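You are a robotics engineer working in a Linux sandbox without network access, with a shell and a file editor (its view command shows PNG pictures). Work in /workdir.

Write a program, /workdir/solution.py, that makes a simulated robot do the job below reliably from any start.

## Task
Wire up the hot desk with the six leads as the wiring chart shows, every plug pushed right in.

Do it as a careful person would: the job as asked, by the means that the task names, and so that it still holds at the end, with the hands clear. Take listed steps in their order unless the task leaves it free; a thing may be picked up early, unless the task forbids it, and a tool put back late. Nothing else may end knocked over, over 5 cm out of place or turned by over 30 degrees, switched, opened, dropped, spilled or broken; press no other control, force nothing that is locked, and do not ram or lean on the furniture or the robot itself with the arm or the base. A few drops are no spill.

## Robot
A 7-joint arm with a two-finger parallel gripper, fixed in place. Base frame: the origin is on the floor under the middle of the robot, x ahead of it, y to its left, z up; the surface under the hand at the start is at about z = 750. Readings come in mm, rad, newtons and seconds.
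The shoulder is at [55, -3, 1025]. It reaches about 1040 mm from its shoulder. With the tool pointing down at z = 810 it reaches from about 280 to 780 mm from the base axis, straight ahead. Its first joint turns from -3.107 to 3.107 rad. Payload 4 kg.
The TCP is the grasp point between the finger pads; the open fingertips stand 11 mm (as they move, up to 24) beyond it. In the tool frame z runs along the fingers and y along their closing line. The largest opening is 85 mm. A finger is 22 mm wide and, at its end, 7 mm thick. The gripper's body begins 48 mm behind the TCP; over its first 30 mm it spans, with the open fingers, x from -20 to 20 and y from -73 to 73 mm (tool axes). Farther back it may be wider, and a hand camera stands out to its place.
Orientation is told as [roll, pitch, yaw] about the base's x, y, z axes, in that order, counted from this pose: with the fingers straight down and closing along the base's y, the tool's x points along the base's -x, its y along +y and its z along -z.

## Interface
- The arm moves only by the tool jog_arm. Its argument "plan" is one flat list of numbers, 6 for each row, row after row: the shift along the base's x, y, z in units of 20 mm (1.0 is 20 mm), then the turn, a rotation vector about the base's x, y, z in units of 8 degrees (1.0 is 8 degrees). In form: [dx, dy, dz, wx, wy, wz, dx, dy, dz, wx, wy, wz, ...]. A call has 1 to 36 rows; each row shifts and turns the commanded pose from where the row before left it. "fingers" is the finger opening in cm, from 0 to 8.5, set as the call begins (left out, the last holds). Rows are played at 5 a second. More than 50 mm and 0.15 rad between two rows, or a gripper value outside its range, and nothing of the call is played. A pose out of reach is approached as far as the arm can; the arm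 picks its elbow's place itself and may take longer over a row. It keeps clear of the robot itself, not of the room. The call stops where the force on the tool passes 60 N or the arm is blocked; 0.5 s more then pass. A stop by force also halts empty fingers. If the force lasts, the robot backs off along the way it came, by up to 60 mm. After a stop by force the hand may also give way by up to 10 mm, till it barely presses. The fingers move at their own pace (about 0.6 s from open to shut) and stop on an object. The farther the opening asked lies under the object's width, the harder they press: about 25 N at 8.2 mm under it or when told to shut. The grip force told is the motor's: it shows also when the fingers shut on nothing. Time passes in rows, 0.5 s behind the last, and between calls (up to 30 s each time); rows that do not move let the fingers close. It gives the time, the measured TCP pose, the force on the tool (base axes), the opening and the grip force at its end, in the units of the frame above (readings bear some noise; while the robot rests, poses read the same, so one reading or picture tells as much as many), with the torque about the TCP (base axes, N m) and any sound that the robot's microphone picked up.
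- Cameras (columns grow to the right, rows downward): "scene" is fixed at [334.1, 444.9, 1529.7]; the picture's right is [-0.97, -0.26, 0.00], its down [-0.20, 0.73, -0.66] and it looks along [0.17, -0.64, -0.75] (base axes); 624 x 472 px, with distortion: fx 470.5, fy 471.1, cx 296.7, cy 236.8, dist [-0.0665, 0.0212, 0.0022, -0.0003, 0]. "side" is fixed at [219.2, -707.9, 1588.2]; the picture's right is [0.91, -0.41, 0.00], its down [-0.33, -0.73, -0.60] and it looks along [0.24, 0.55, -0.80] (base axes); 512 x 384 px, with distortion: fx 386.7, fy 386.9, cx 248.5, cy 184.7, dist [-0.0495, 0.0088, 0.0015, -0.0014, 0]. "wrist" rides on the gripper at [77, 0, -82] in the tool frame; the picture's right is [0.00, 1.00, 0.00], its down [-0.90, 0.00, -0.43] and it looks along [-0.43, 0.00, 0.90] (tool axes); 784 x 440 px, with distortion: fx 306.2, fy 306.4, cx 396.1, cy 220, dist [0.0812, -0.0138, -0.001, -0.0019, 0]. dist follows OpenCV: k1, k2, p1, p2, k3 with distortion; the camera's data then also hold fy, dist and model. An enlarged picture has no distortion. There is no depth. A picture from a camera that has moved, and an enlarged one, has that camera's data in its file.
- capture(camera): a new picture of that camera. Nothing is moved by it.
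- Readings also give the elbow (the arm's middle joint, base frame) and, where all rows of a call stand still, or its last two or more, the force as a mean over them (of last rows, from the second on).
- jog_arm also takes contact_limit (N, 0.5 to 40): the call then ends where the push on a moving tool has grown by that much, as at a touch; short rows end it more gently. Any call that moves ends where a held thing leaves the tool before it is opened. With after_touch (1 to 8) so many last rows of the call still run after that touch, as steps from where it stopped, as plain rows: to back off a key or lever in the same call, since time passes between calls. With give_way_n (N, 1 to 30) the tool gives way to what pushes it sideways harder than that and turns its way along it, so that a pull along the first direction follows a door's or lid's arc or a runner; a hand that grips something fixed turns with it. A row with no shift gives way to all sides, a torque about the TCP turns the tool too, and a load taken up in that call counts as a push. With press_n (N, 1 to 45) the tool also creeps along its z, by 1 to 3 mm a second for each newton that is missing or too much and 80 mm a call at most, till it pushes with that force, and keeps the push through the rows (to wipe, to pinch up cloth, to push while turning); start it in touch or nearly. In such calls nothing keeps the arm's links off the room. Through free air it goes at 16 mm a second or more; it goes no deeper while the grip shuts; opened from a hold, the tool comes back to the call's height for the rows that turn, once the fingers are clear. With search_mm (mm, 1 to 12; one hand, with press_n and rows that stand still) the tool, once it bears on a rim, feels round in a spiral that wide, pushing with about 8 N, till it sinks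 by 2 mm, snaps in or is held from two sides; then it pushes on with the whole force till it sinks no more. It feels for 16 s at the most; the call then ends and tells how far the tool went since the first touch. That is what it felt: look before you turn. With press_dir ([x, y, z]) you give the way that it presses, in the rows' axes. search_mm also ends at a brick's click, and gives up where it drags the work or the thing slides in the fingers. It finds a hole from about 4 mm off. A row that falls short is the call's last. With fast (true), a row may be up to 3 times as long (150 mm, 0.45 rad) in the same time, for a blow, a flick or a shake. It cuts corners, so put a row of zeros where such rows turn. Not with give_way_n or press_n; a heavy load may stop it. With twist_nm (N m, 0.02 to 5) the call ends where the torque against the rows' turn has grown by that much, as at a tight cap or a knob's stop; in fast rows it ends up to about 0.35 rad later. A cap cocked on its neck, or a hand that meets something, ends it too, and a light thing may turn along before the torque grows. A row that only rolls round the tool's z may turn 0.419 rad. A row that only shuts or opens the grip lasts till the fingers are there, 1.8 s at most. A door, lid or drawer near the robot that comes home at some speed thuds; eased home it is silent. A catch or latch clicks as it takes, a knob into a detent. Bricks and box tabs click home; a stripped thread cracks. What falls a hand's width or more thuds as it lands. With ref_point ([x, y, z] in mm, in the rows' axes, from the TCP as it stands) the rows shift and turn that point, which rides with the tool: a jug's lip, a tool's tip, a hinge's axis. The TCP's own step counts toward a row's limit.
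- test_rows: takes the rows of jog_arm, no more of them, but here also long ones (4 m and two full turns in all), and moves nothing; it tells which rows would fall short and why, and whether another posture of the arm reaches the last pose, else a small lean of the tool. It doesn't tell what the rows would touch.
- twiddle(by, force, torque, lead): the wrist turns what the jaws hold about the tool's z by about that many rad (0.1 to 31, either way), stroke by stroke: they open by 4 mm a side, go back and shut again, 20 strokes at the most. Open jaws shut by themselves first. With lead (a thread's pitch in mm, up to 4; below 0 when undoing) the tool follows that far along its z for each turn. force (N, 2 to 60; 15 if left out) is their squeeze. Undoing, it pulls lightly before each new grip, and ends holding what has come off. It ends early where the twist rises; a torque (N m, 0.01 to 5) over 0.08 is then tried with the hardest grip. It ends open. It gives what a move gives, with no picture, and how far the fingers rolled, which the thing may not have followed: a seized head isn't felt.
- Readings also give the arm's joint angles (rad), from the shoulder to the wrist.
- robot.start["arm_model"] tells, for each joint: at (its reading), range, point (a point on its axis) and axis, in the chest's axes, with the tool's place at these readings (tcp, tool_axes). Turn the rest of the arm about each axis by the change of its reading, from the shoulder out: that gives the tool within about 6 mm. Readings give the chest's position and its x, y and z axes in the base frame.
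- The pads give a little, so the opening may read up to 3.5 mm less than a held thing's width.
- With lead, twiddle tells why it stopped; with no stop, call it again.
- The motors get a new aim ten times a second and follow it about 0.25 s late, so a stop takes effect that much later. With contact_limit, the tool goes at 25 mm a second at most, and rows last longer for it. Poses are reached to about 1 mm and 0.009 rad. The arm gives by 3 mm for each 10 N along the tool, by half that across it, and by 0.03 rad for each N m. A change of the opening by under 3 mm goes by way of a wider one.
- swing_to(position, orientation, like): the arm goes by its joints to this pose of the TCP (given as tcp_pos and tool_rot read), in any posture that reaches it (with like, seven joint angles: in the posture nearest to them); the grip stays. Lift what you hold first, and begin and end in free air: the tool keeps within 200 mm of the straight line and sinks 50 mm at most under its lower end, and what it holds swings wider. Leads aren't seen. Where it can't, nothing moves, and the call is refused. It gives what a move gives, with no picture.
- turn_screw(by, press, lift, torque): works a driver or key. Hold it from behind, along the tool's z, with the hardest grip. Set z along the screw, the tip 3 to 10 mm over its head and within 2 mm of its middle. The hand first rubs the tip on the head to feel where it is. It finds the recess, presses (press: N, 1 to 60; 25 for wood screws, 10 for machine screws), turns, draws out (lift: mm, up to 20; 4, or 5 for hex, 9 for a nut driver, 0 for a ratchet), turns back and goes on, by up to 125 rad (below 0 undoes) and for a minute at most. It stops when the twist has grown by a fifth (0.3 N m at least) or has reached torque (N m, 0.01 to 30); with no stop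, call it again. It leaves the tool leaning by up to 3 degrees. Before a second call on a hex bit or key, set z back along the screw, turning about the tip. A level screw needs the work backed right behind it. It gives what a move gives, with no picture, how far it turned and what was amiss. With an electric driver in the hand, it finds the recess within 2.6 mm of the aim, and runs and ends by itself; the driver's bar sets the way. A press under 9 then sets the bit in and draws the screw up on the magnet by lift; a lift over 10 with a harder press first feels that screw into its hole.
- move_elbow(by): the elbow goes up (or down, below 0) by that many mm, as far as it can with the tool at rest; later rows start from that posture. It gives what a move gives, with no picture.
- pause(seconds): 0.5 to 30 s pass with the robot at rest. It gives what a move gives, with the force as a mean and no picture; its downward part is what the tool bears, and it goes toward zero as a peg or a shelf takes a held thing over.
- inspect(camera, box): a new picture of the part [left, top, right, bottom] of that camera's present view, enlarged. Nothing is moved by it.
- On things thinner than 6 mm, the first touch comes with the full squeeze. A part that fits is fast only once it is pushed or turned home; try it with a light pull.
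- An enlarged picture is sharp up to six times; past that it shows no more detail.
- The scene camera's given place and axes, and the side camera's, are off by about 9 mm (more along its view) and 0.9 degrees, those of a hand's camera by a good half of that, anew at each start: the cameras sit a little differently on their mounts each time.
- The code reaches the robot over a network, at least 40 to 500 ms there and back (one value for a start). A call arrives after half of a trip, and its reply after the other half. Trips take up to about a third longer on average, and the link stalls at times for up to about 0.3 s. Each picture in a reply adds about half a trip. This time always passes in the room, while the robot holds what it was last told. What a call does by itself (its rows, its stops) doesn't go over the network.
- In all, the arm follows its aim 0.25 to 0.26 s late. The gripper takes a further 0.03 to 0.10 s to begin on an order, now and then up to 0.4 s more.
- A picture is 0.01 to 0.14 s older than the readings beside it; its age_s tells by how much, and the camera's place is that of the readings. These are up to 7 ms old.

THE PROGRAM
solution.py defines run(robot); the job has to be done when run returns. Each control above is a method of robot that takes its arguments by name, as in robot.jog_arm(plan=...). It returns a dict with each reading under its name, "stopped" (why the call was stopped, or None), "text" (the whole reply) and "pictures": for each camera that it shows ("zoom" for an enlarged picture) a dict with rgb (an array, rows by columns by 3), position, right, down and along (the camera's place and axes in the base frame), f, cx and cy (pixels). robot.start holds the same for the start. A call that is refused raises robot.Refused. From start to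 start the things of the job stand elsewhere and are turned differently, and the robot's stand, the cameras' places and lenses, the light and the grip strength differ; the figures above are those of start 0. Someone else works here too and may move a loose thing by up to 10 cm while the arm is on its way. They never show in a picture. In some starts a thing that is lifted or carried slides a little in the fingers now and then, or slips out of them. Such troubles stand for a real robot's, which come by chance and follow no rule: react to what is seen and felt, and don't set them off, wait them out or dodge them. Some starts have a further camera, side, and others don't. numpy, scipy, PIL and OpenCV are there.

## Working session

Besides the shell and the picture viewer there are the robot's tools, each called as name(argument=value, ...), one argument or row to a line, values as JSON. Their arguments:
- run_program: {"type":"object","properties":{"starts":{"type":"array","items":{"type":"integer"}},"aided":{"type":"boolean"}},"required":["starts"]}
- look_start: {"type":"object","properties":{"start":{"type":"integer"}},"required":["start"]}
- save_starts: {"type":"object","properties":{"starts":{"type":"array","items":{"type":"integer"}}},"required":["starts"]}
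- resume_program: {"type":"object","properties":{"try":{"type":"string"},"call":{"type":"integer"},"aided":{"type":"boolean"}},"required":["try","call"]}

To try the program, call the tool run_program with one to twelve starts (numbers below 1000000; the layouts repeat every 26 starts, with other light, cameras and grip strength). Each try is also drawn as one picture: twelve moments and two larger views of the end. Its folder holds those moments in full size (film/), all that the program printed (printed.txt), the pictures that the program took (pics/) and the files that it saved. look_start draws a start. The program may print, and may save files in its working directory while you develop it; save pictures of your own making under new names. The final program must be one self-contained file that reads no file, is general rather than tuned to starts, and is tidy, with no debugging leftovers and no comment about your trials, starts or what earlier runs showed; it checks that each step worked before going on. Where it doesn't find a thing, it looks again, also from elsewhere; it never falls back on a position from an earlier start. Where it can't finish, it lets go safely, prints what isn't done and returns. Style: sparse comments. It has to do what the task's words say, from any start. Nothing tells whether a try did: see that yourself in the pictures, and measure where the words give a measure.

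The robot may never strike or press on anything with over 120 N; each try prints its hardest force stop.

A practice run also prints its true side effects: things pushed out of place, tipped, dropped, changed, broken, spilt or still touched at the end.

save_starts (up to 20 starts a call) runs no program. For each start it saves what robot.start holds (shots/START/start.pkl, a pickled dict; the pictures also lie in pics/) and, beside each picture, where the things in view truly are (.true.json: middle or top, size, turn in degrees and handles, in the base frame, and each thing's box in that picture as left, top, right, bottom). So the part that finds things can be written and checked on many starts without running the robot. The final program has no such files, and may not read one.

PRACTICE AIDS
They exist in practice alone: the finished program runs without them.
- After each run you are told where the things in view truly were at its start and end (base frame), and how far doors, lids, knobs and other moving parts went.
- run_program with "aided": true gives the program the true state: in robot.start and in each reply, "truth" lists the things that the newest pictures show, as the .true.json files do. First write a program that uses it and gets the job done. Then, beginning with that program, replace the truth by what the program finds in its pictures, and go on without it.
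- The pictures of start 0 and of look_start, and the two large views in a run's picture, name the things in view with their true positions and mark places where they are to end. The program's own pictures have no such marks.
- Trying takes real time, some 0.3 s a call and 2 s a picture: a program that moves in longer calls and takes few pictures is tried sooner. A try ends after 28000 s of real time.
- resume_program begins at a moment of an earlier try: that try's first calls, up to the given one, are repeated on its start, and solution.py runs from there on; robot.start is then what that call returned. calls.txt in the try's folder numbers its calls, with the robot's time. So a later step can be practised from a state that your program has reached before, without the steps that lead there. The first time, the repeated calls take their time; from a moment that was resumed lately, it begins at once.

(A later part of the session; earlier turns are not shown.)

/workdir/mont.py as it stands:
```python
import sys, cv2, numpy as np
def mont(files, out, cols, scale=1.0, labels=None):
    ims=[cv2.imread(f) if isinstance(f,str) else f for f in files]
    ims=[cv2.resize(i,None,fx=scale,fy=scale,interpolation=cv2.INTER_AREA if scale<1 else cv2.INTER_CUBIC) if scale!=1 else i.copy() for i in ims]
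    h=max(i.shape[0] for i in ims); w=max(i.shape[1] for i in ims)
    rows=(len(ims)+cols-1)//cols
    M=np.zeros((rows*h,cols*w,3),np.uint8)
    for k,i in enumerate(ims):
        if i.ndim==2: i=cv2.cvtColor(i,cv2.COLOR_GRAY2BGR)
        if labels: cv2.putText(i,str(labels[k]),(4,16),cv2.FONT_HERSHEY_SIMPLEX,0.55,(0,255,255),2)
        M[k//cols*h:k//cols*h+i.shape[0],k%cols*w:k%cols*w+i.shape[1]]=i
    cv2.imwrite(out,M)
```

run_program(
  starts=[218739,693200,181472,637996,810597,159354,186327,165692,984575,584941,249427,639527],
)

```text
start 218739: the program ran to its end; ended at 856 s after 412 calls; force stops 0; side effects: none; picture: runs/048_start218739/film.png
truly, at the start (base frame, mm): black lead middle [317.0, 4.0, 752.0]; black plug middle [446.0, 11.0, 756.0], turned -101.0 degrees; black plug middle [434.0, -51.0, 756.0], turned -101.0 degrees; blue lead middle [378.0, -123.0, 753.0]; blue plug middle [507.0, -109.0, 756.0], turned -98.0 degrees; blue plug middle [499.0, -172.0, 756.0], turned -98.0 degrees; yellow lead middle [319.0, 164.0, 753.0]; yellow plug middle [449.0, 169.0, 756.0], turned -102.0 degrees; yellow plug middle [435.0, 106.0, 756.0], turned -102.0 degrees; white lead middle [415.0, -602.0, 752.0]; white plug middle [530.0, -544.0, 755.0], turned -78.0 degrees; white plug middle [543.0, -607.0, 755.0], turned -78.0 degrees; green lead middle [432.0, -259.0, 752.0]; green plug middle [563.0, -270.0, 755.0], turned -109.0 degrees; green plug middle [542.0, -331.0, 755.0], turned -109.0 degrees; red lead middle [452.0, -487.0, 753.0]
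truly, at the end (base frame, mm): black lead middle [471.0, -90.0, 769.0]; black plug middle [593.0, -51.0, 792.0], turned -90.0 degrees; black plug middle [593.0, -125.0, 792.0], turned -90.0 degrees; blue lead middle [475.0, 85.0, 771.0]; blue plug middle [594.0, 170.0, 792.0], turned -90.0 degrees; blue plug middle [595.0, 1.0, 792.0], turned -90.0 degrees; yellow lead middle [492.0, -33.0, 777.0]; yellow plug middle [595.0, 110.0, 792.0], turned -90.0 degrees; yellow plug middle [595.0, -175.0, 792.0], turned -90.0 degrees; white lead middle [476.0, -309.0, 769.0]; white plug middle [593.0, -225.0, 792.0], turned -90.0 degrees; white plug middle [593.0, -398.0, 792.0], turned -90.0 degrees; green lead middle [488.0, -403.0, 766.0]; green plug middle [595.0, -275.0, 792.0], turned -90.0 degrees; green plug middle [595.0, -478.0, 792.0], turned -90.0 degrees; red lead middle [486.0, -450.0, 773.0]
All twelve plugs are in and were pressed home.

start 693200: the program ran to its end; ended at 955 s after 435 calls; force stops 0; side effects: none; picture: runs/048_start693200/film.png
truly, at the start (base frame, mm): black lead middle [404.0, 138.0, 752.0]; black plug middle [531.0, 139.0, 756.0], turned -105.0 degrees; black plug middle [517.0, 76.0, 756.0], turned -105.0 degrees; blue lead middle [435.0, -106.0, 755.0]; blue plug middle [530.0, -17.0, 756.0], turned -61.0 degrees; blue plug middle [560.0, -73.0, 756.0], turned -61.0 degrees; yellow lead middle [290.0, 219.0, 752.0]; yellow plug middle [419.0, 224.0, 756.0], turned -103.0 degrees; yellow plug middle [406.0, 161.0, 757.0], turned -102.0 degrees; white lead middle [366.0, -515.0, 752.0]; white plug middle [451.0, -419.0, 755.0], turned -56.0 degrees; white plug middle [487.0, -472.0, 755.0],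 turned -56.0 degrees; green lead middle [389.0, -106.0, 753.0]; green plug middle [515.0, -139.0, 756.0], turned -115.0 degrees; green plug middle [487.0, -190.0, 755.0], turned -113.0 degrees; red lead middle [340.0, -232.0, 753.0]
truly, at the end (base frame, mm): black lead middle [474.0, 22.0, 765.0]; black plug middle [593.0, 49.0, 792.0], turned -90.0 degrees; black plug middle [592.0, -25.0, 791.0], turned -90.0 degrees; blue lead middle [475.0, 185.0, 772.0]; blue plug middle [595.0, 270.0, 792.0], turned -90.0 degrees; blue plug middle [594.0, 101.0, 792.0], turned -90.0 degrees; yellow lead middle [494.0, 74.0, 773.0]; yellow plug middle [595.0, 210.0, 792.0], turned -90.0 degrees; yellow plug middle [595.0, -75.0, 792.0], turned -90.0 degrees; white lead middle [480.0, -230.0, 770.0]; white plug middle [593.0, -125.0, 792.0], turned -90.0 degrees; white plug middle [593.0, -298.0, 792.0], turned -90.0 degrees; green lead middle [482.0, -262.0, 770.0]; green plug middle [595.0, -175.0, 792.0], turned -90.0 degrees; green plug middle [595.0, -378.0, 792.0], turned -89.0 degrees; red lead middle [486.0, -349.0, 772.0]
All twelve plugs are in and were pressed home.

start 181472: the program ran to its end; ended at 704 s after 311 calls; force stops 0; side effects: none; picture: runs/048_start181472/film.png
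truly, at the start (base frame, mm): black lead middle [431.0, 130.0, 752.0]; black plug middle [535.0, 207.0, 756.0], turned -67.0 degrees; black plug middle [557.0, 147.0, 756.0], turned -70.0 degrees; blue lead middle [401.0, 104.0, 755.0]; blue plug middle [528.0, 71.0, 757.0], turned -118.0 degrees; blue plug middle [496.0, 16.0, 756.0], turned -118.0 degrees; yellow lead middle [323.0, 252.0, 753.0]; yellow plug middle [439.0, 310.0, 756.0], turned -77.0 degrees; yellow plug middle [453.0, 248.0, 756.0], turned -77.0 degrees; white lead middle [428.0, -414.0, 752.0]; white plug middle [552.0, -383.0, 755.0], turned -91.0 degrees; white plug middle [552.0, -447.0, 755.0], turned -91.0 degrees; green lead middle [430.0, -45.0, 752.0]; green plug middle [559.0, -68.0, 755.0], turned -114.0 degrees; green plug middle [533.0, -126.0, 755.0], turned -114.0 degrees; red lead middle [357.0, -294.0, 753.0]
truly, at the end (base frame, mm): black lead middle [482.0, 103.0, 770.0]; black plug middle [593.0, 99.0, 792.0], turned -90.0 degrees; black plug middle [592.0, 25.0, 790.0], turned -92.0 degrees; blue lead middle [476.0, 226.0, 771.0]; blue plug middle [594.0, 320.0, 792.0], turned -90.0 degrees; blue plug middle [595.0, 151.0, 792.0], turned -90.0 degrees; yellow lead middle [493.0, 118.0, 776.0]; yellow plug middle [594.0, 260.0, 792.0], turned -90.0 degrees; yellow plug middle [594.0, -25.0, 792.0], turned -90.0 degrees; white lead middle [476.0, -165.0, 770.0]; white plug middle [593.0, -75.0, 792.0], turned -90.0 degrees; white plug middle [592.0, -248.0, 792.0], turned -90.0 degrees; green lead middle [479.0, -226.0, 770.0]; green plug middle [595.0, -125.0, 792.0], turned -90.0 degrees; green plug middle [595.0, -328.0, 792.0], turned -90.0 degrees; red lead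 middle [486.0, -301.0, 772.0]
All twelve plugs are in and were pressed home.

start 637996: the program ran to its end; ended at 968 s after 496 calls; force stops 0; side effects: none; picture: runs/048_start637996/film.png
truly, at the start (base frame, mm): black lead middle [460.0, -70.0, 752.0]; black plug middle [551.0, 21.0, 756.0], turned -59.0 degrees; black plug middle [584.0, -35.0, 756.0], turned -59.0 degrees; blue lead middle [323.0, -273.0, 753.0]; blue plug middle [439.0, -209.0, 756.0], turned -74.0 degrees; blue plug middle [451.0, -273.0, 756.0], turned -75.0 degrees; yellow lead middle [280.0, 81.0, 752.0]; yellow plug middle [385.0, 159.0, 756.0], turned -68.0 degrees; yellow plug middle [409.0, 100.0, 756.0], turned -68.0 degrees; white lead middle [298.0, -474.0, 752.0]; white plug middle [416.0, -420.0, 756.0], turned -78.0 degrees; white plug middle [425.0, -484.0, 755.0], turned -80.0 degrees; green lead middle [418.0, -210.0, 752.0]; green plug middle [529.0, -141.0, 755.0], turned -72.0 degrees; green plug middle [548.0, -202.0, 755.0], turned -72.0 degrees; red lead middle [407.0, -399.0, 753.0]
truly, at the end (base frame, mm): black lead middle [472.0, -77.0, 767.0]; black plug middle [593.0, -51.0, 791.0], turned -90.0 degrees; black plug middle [593.0, -125.0, 791.0], turned -90.0 degrees; blue lead middle [475.0, 84.0, 773.0]; blue plug middle [595.0, 170.0, 792.0], turned -89.0 degrees; blue plug middle [594.0, 1.0, 792.0], turned -90.0 degrees; yellow lead middle [493.0, -33.0, 775.0]; yellow plug middle [595.0, 110.0, 792.0], turned -90.0 degrees; yellow plug middle [594.0, -175.0, 792.0], turned -90.0 degrees; white lead middle [476.0, -313.0, 770.0]; white plug middle [592.0, -225.0, 792.0], turned -90.0 degrees; white plug middle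 [592.0, -398.0, 792.0], turned -90.0 degrees; green lead middle [492.0, -348.0, 772.0]; green plug middle [595.0, -275.0, 792.0], turned -90.0 degrees; green plug middle [595.0, -478.0, 792.0], turned -90.0 degrees; red lead middle [486.0, -449.0, 772.0]
All twelve plugs are in and were pressed home.

start 810597: the program ran to its end; ended at 993 s after 446 calls; force stops 0; side effects: none; picture: runs/048_start810597/film.png
truly, at the start (base frame, mm): black lead middle [351.0, 130.0, 752.0]; black plug middle [480.0, 128.0, 756.0], turned -105.0 degrees; black plug middle [463.0, 67.0, 756.0], turned -105.0 degrees; blue lead middle [293.0, -49.0, 753.0]; blue plug middle [419.0, -17.0, 756.0], turned -90.0 degrees; blue plug middle [419.0, -81.0, 756.0], turned -90.0 degrees; yellow lead middle [346.0, 245.0, 753.0]; yellow plug middle [463.0, 300.0, 756.0], turned -79.0 degrees; yellow plug middle [475.0, 237.0, 756.0], turned -79.0 degrees; white lead middle [311.0, -374.0, 752.0]; white plug middle [424.0, -418.0, 755.0], turned -129.0 degrees; white plug middle [410.0, -455.0, 755.0], turned -117.0 degrees; green lead middle [343.0, -220.0, 752.0]; green plug middle [449.0, -143.0, 755.0], turned -68.0 degrees; green plug middle [473.0, -202.0, 755.0], turned -68.0 degrees; red lead middle [396.0, -312.0, 754.0]
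truly, at the end (base frame, mm): black lead middle [422.0, 24.0, 768.0]; black plug middle [543.0, 49.0, 792.0], turned -90.0 degrees; black plug middle [543.0, -25.0, 792.0], turned -90.0 degrees; blue lead middle [425.0, 186.0, 772.0]; blue plug middle [545.0, 270.0, 792.0], turned -90.0 degrees; blue plug middle [545.0, 101.0, 792.0], turned -90.0 degrees; yellow lead middle [443.0, 67.0, 775.0]; yellow plug middle [545.0, 210.0, 792.0], turned -90.0 degrees; yellow plug middle [545.0, -75.0, 792.0], turned -90.0 degrees; white lead middle [426.0, -217.0, 771.0]; white plug middle [542.0, -125.0, 792.0], turned -90.0 degrees; white plug middle [542.0, -298.0, 792.0], turned -90.0 degrees; green lead middle [429.0, -276.0, 770.0]; green plug middle [545.0, -175.0, 792.0], turned -90.0 degrees; green plug middle [545.0, -378.0, 792.0], turned -90.0 degrees; red lead middle [436.0, -350.0, 772.0]
All twelve plugs are in and were pressed home.

start 159354: the program ran to its end; ended at 598 s after 296 calls; force stops 0; side effects: none; picture: runs/048_start159354/film.png
truly, at the start (base frame, mm): black lead middle [368.0, 60.0, 752.0]; black plug middle [490.0, 22.0, 756.0], turned -122.0 degrees; black plug middle [457.0, -32.0, 756.0], turned -122.0 degrees; blue lead middle [424.0, -58.0, 753.0]; blue plug middle [552.0, -88.0, 756.0], turned -120.0 degrees; blue plug middle [520.0, -144.0, 756.0], turned -120.0 degrees; yellow lead middle [426.0, 177.0, 753.0]; yellow plug middle [551.0, 145.0, 756.0], turned -119.0 degrees; yellow plug middle [521.0, 89.0, 756.0], turned -119.0 degrees; white lead middle [344.0, -503.0, 752.0]; white plug middle [470.0, -477.0, 755.0], turned -93.0 degrees; white plug middle [466.0, -541.0, 755.0], turned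 -93.0 degrees; green lead middle [402.0, -219.0, 752.0]; green plug middle [533.0, -222.0, 755.0], turned -105.0 degrees; green plug middle [516.0, -284.0, 755.0], turned -105.0 degrees; red lead middle [393.0, -359.0, 753.0]
truly, at the end (base frame, mm): black lead middle [480.0, -51.0, 772.0]; black plug middle [593.0, -51.0, 792.0], turned -90.0 degrees; black plug middle [593.0, -125.0, 792.0], turned -90.0 degrees; blue lead middle [477.0, 71.0, 771.0]; blue plug middle [594.0, 170.0, 792.0], turned -90.0 degrees; blue plug middle [594.0, 1.0, 792.0], turned -90.0 degrees; yellow lead middle [492.0, -32.0, 778.0]; yellow plug middle [594.0, 110.0, 792.0], turned -90.0 degrees; yellow plug middle [594.0, -175.0, 792.0], turned -90.0 degrees; white lead middle [490.0, -348.0, 772.0]; white plug middle [593.0, -225.0, 792.0], turned -90.0 degrees; white plug middle [593.0, -398.0, 792.0], turned -90.0 degrees; green lead middle [481.0, -368.0, 768.0]; green plug middle [595.0, -275.0, 792.0], turned -90.0 degrees; green plug middle [595.0, -478.0, 792.0], turned -90.0 degrees; red lead middle [500.0, -429.0, 774.0]
All twelve plugs are in and were pressed home.

start 186327: the program ran to its end; ended at 730 s after 324 calls; force stops 0; side effects: none; picture: runs/048_start186327/film.png
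truly, at the start (base frame, mm): black lead middle [421.0, 123.0, 752.0]; black plug middle [550.0, 129.0, 756.0], turned -102.0 degrees; black plug middle [537.0, 67.0, 756.0], turned -102.0 degrees; blue lead middle [368.0, -45.0, 753.0]; blue plug middle [479.0, 24.0, 756.0], turned -72.0 degrees; blue plug middle [498.0, -37.0, 756.0], turned -72.0 degrees; yellow lead middle [344.0, 236.0, 753.0]; yellow plug middle [472.0, 258.0, 756.0], turned -94.0 degrees; yellow plug middle [467.0, 195.0, 756.0], turned -94.0 degrees; white lead middle [457.0, -556.0, 752.0]; white plug middle [550.0, -467.0, 755.0], turned -61.0 degrees; white plug middle [581.0, -523.0, 755.0], turned -61.0 degrees; green lead middle [405.0, -157.0, 752.0]; green plug middle [525.0, -105.0, 755.0], turned -81.0 degrees; green plug middle [535.0, -168.0, 755.0], turned -81.0 degrees; red lead middle [453.0, -283.0, 753.0]
truly, at the end (base frame, mm): black lead middle [481.0, 49.0, 771.0]; black plug middle [593.0, 49.0, 792.0], turned -90.0 degrees; black plug middle [593.0, -25.0, 792.0], turned -90.0 degrees; blue lead middle [477.0, 173.0, 770.0]; blue plug middle [594.0, 270.0, 792.0], turned -90.0 degrees; blue plug middle [595.0, 101.0, 792.0], turned -90.0 degrees; yellow lead middle [492.0, 68.0, 777.0]; yellow plug middle [594.0, 210.0, 792.0], turned -89.0 degrees; yellow plug middle [594.0, -75.0, 792.0], turned -90.0 degrees; white lead middle [476.0, -211.0, 770.0]; white plug middle [593.0, -125.0, 792.0], turned -90.0 degrees; white plug middle [593.0, -298.0, 792.0], turned -90.0 degrees; green lead middle [478.0, -276.0, 770.0]; green plug middle [595.0, -175.0, 792.0], turned -90.0 degrees; green plug middle [594.0, -378.0, 792.0], turned -90.0 degrees; red lead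 middle [487.0, -351.0, 771.0]
All twelve plugs are in and were pressed home.

start 165692: the program ran to its end; ended at 608 s after 290 calls; force stops 0; side effects: none; picture: runs/048_start165692/film.png
truly, at the start (base frame, mm): black lead middle [347.0, 365.0, 752.0]; black plug middle [428.0, 458.0, 756.0], turned -48.0 degrees; black plug middle [471.0, 410.0, 756.0], turned -48.0 degrees; blue lead middle [346.0, 244.0, 754.0]; blue plug middle [414.0, 356.0, 756.0], turned -45.0 degrees; blue plug middle [458.0, 308.0, 757.0], turned -47.0 degrees; yellow lead middle [140.0, 503.0, 753.0]; yellow plug middle [206.0, 614.0, 756.0], turned -45.0 degrees; yellow plug middle [251.0, 569.0, 756.0], turned -45.0 degrees; white lead middle [567.0, -4.0, 752.0]; white plug middle [635.0, 105.0, 755.0], turned -46.0 degrees; white plug middle [679.0, 59.0, 755.0], turned -46.0 degrees; green lead middle [413.0, 237.0, 752.0]; green plug middle [525.0, 305.0, 755.0], turned -73.0 degrees; green plug middle [544.0, 244.0, 755.0], turned -73.0 degrees; red lead middle [568.0, 98.0, 753.0]
truly, at the end (base frame, mm): black lead middle [346.0, 395.0, 769.0]; black plug middle [420.0, 489.0, 792.0], turned -45.0 degrees; black plug middle [472.0, 437.0, 792.0], turned -45.0 degrees; blue lead middle [240.0, 503.0, 773.0]; blue plug middle [265.0, 647.0, 792.0], turned -45.0 degrees; blue plug middle [384.0, 527.0, 792.0], turned -45.0 degrees; yellow lead middle [336.0, 431.0, 776.0]; yellow plug middle [307.0, 604.0, 792.0], turned -45.0 degrees; yellow plug middle [509.0, 403.0, 792.0], turned -45.0 degrees; white lead middle [556.0, 206.0, 772.0]; white plug middle [543.0, 366.0, 792.0], turned -45.0 degrees; white plug middle [665.0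, 243.0, 792.0], turned -45.0 degrees; green lead middle [564.0, 187.0, 768.0]; green plug middle [580.0, 332.0, 792.0], turned -45.0 degrees; green plug middle [723.0, 189.0, 792.0], turned -45.0 degrees; red lead middle [621.0, 158.0, 773.0]
All twelve plugs are in and were pressed home.

start 984575: the program ran to its end; ended at 841 s after 364 calls; force stops 0; side effects: none; picture: runs/048_start984575/film.png
truly, at the start (base frame, mm): black lead middle [413.0, -9.0, 752.0]; black plug middle [519.0, 64.0, 756.0], turned -70.0 degrees; black plug middle [541.0, 4.0, 756.0], turned -70.0 degrees; blue lead middle [354.0, -136.0, 754.0]; blue plug middle [453.0, -44.0, 756.0], turned -58.0 degrees; blue plug middle [475.0, -107.0, 756.0], turned -59.0 degrees; yellow lead middle [427.0, 231.0, 753.0]; yellow plug middle [557.0, 241.0, 756.0], turned -100.0 degrees; yellow plug middle [546.0, 178.0, 756.0], turned -100.0 degrees; white lead middle [398.0, -515.0, 752.0]; white plug middle [513.0, -458.0, 755.0], turned -78.0 degrees; white plug middle [527.0, -520.0, 755.0], turned -78.0 degrees; green lead middle [453.0, -300.0, 755.0]; green plug middle [554.0, -221.0, 755.0], turned -66.0 degrees; green plug middle [580.0, -279.0, 755.0], turned -66.0 degrees; red lead middle [298.0, -207.0, 754.0]
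truly, at the end (base frame, mm): black lead middle [476.0, -18.0, 765.0]; black plug middle [593.0, -1.0, 791.0], turned -91.0 degrees; black plug middle [593.0, -75.0, 792.0], turned -90.0 degrees; blue lead middle [476.0, 128.0, 771.0]; blue plug middle [595.0, 220.0, 792.0], turned -90.0 degrees; blue plug middle [594.0, 51.0, 792.0], turned -90.0 degrees; yellow lead middle [493.0, 18.0, 777.0]; yellow plug middle [595.0, 160.0, 792.0], turned -90.0 degrees; yellow plug middle [595.0, -125.0, 792.0], turned -90.0 degrees; white lead middle [499.0, -269.0, 778.0]; white plug middle [593.0, -175.0, 792.0], turned -90.0 degrees; white plug middle [593.0, -348.0, 792.0], turned -90.0 degrees; green lead middle [479.0, -324.0, 772.0]; green plug middle [595.0, -225.0, 792.0], turned -90.0 degrees; green plug middle [595.0, -428.0, 792.0], turned -90.0 degrees; red lead middle [487.0, -401.0, 774.0]
All twelve plugs are in and were pressed home.

start 584941: the program ran to its end; ended at 757 s after 337 calls; force stops 0; side effects: none; picture: runs/048_start584941/film.png
truly, at the start (base frame, mm): black lead middle [228.0, 263.0, 752.0]; black plug middle [335.0, 335.0, 756.0], turned -70.0 degrees; black plug middle [356.0, 275.0, 756.0], turned -70.0 degrees; blue lead middle [357.0, 213.0, 753.0]; blue plug middle [436.0, 316.0, 756.0], turned -52.0 degrees; blue plug middle [476.0, 266.0, 756.0], turned -52.0 degrees; yellow lead middle [120.0, 421.0, 753.0]; yellow plug middle [223.0, 501.0, 756.0], turned -67.0 degrees; yellow plug middle [248.0, 442.0, 756.0], turned -67.0 degrees; white lead middle [660.0, -19.0, 752.0]; white plug middle [753.0, 70.0, 755.0], turned -59.0 degrees; white plug middle [784.0, 14.0, 755.0], turned -61.0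 degrees; green lead middle [524.0, 176.0, 752.0]; green plug middle [628.0, 255.0, 755.0], turned -67.0 degrees; green plug middle [654.0, 196.0, 755.0], turned -67.0 degrees; red lead middle [578.0, -11.0, 754.0]
truly, at the end (base frame, mm): black lead middle [409.0, 350.0, 773.0]; black plug middle [490.0, 419.0, 792.0], turned -45.0 degrees; black plug middle [543.0, 366.0, 792.0], turned -45.0 degrees; blue lead middle [313.0, 430.0, 772.0]; blue plug middle [335.0, 576.0, 792.0], turned -45.0 degrees; blue plug middle [455.0, 456.0, 792.0], turned -45.0 degrees; yellow lead middle [405.0, 362.0, 776.0]; yellow plug middle [378.0, 534.0, 792.0], turned -45.0 degrees; yellow plug middle [579.0, 332.0, 792.0], turned -45.0 degrees; white lead middle [597.0, 147.0, 770.0]; white plug middle [613.0, 295.0, 792.0], turned -45.0 degrees; white plug middle [736.0, 173.0, 792.0], turned -45.0 degrees; green lead middle [640.0, 108.0, 771.0]; green plug middle [650.0, 262.0, 792.0], turned -45.0 degrees; green plug middle [794.0, 118.0, 792.0], turned -45.0 degrees; red lead middle [698.0, 60.0, 771.0]
All twelve plugs are in and were pressed home.

start 249427: the program ran to its end; ended at 757 s after 338 calls; force stops 0; side effects: none; picture: runs/048_start249427/film.png
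truly, at the start (base frame, mm): black lead middle [307.0, 32.0, 753.0]; black plug middle [432.0, 59.0, 756.0], turned -88.0 degrees; black plug middle [426.0, 41.0, 756.0], turned -69.0 degrees; blue lead middle [343.0, -25.0, 754.0]; blue plug middle [470.0, -46.0, 756.0], turned -113.0 degrees; blue plug middle [446.0, -104.0, 756.0], turned -113.0 degrees; yellow lead middle [223.0, 141.0, 751.0]; yellow plug middle [333.0, 210.0, 756.0], turned -72.0 degrees; yellow plug middle [353.0, 149.0, 756.0], turned -72.0 degrees; white lead middle [251.0, -493.0, 752.0]; white plug middle [366.0, -453.0, 755.0], turned -87.0 degrees; white plug middle [381.0, -502.0, 755.0], turned -84.0 degrees; green lead middle [333.0, -299.0, 752.0]; green plug middle [416.0, -197.0, 755.0], turned -53.0 degrees; green plug middle [454.0, -249.0, 755.0], turned -53.0 degrees; red lead middle [301.0, -398.0, 754.0]
truly, at the end (base frame, mm): black lead middle [421.0, -40.0, 769.0]; black plug middle [543.0, -1.0, 792.0], turned -90.0 degrees; black plug middle [543.0, -75.0, 791.0], turned -90.0 degrees; blue lead middle [425.0, 133.0, 772.0]; blue plug middle [544.0, 220.0, 792.0], turned -90.0 degrees; blue plug middle [544.0, 51.0, 792.0], turned -90.0 degrees; yellow lead middle [443.0, 19.0, 778.0]; yellow plug middle [544.0, 160.0, 792.0], turned -90.0 degrees; yellow plug middle [545.0, -125.0, 792.0], turned -90.0 degrees; white lead middle [425.0, -261.0, 772.0]; white plug middle [543.0, -175.0, 792.0], turned -90.0 degrees; white plug middle [543.0, -348.0, 792.0], turned -90.0 degrees; green lead middle [429.0, -328.0, 771.0]; green plug middle [545.0, -225.0, 792.0], turned -90.0 degrees; green plug middle [545.0, -428.0, 792.0], turned -90.0 degrees; red lead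 middle [436.0, -400.0, 772.0]
All twelve plugs are in and were pressed home.

start 639527: the program ran to its end; ended at 663 s after 310 calls; force stops 0; side effects: none; picture: runs/048_start639527/film.png
truly, at the start (base frame, mm): black lead middle [379.0, -219.0, 752.0]; black plug middle [505.0, -244.0, 756.0], turned -116.0 degrees; black plug middle [478.0, -302.0, 756.0], turned -116.0 degrees; blue lead middle [264.0, -354.0, 754.0]; blue plug middle [359.0, -409.0, 756.0], turned -113.0 degrees; blue plug middle [334.0, -469.0, 756.0], turned -113.0 degrees; yellow lead middle [497.0, -139.0, 753.0]; yellow plug middle [620.0, -179.0, 756.0], turned -123.0 degrees; yellow plug middle [586.0, -233.0, 756.0], turned -123.0 degrees; white lead middle [-117.0, -599.0, 752.0]; white plug middle [11.0, -609.0, 755.0], turned -109.0 degrees; white plug middle [-10.0, -669.0, 755.0], turned -109.0 degrees; green lead middle [178.0, -311.0, 752.0]; green plug middle [274.0, -398.0, 755.0], turned -148.0 degrees; green plug middle [225.0, -434.0, 755.0], turned -145.0 degrees; red lead middle [12.0, -422.0, 753.0]
truly, at the end (base frame, mm): black lead middle [346.0, -320.0, 769.0]; black plug middle [454.0, -384.0, 792.0], turned -135.0 degrees; black plug middle [402.0, -437.0, 792.0], turned -135.0 degrees; blue lead middle [492.0, -194.0, 773.0]; blue plug middle [611.0, -229.0, 792.0], turned -135.0 degrees; blue plug middle [492.0, -349.0, 792.0], turned -135.0 degrees; yellow lead middle [396.0, -300.0, 776.0]; yellow plug middle [569.0, -272.0, 792.0], turned -135.0 degrees; yellow plug middle [367.0, -473.0, 792.0], turned -135.0 degrees; white lead middle [187.0, -486.0, 772.0]; white plug middle [331.0, -507.0, 792.0], turned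 -135.0 degrees; white plug middle [208.0, -630.0, 792.0], turned -135.0 degrees; green lead middle [142.0, -535.0, 770.0]; green plug middle [297.0, -544.0, 792.0], turned -135.0 degrees; green plug middle [154.0, -688.0, 792.0], turned -135.0 degrees; red lead middle [96.0, -591.0, 772.0]
All twelve plugs are in and were pressed home.
```

```bash
cd /workdir; md5sum solution.py old/final_048.py; ls runs | tail -3
```

```text
007cd91da268ef0ff151433fd09279c8  solution.py
007cd91da268ef0ff151433fd09279c8  old/final_048.py
048_start693200
048_start810597
048_start984575
```

```bash
cd /workdir && md5sum solution.py old/final_048.py && wc -l solution.py && cat redcheck.py && ls runs | tail -20
```

```text
007cd91da268ef0ff151433fd09279c8  solution.py
007cd91da268ef0ff151433fd09279c8  old/final_048.py
1433 solution.py
import sys, glob, json, cv2, numpy as np
import solution as S
from mont import mont
def pic(f):
    d=json.load(open(f[:-4]+'.json')); d['rgb']=cv2.imread(f)[...,::-1].copy(); return d
ims=[];labs=[]
for run in sys.argv[2:]:
    fs=sorted(glob.glob(run+'/pics/*_wrist.png'))
    fr=S.find_rail([S.View(pic(run+'/pics/000_scene.png'),S.Frame())])
    fr,mount,n=S.calibrate([pic(f) for f in fs[1:7]],fr)
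    views=[S.View(pic(f),fr,mount) for f in fs[-4:]]
    tiles=[];res=[]
    for name in S.CHART['red']:
        y=S.SOCKETS[name][0]
        v=min(views,key=lambda v:abs(v.eye[1]-y))
        cell=0.5
        pts=S.plane([12,y+35,S.SOCKET_Z+5.5],[0,-cell,0],[-cell,0,0],(150,140))
        t=v.sample(v.rgb,pts)
        r=t.astype(float); red=(r[...,0]-r[...,1:].max(2))/np.maximum(r.max(2),40)>0.35
        w=red.sum(1)*cell
        rows=np.where(w>14)[0]
        res.append((12-rows.min()*cell,12-rows.max()*cell) if len(rows) else None)
        t=np.ascontiguousarray(t[...,::-1])
        for x in (0,-28):
            i=int((12-x)/cell); cv2.line(t,(0,i),(25,i),(0,255,0),1); cv2.line(t,(115,i),(139,i),(0,255,0),1)
        tiles.append(t)
    print(run,n,res)
    ims.append(np.hstack(tiles)); labs.append(run[-4:])
mont(ims,sys.argv[1],4,1.0,labs)
047_start100078
047_start100099
047_start100120
047_start100142
047_start100143
047_start100151
047_start100159
047_start130561
048_start159354
048_start165692
048_start181472
048_start186327
048_start218739
048_start249427
048_start584941
048_start637996
048_start639527
048_start693200
048_start810597
048_start984575
```

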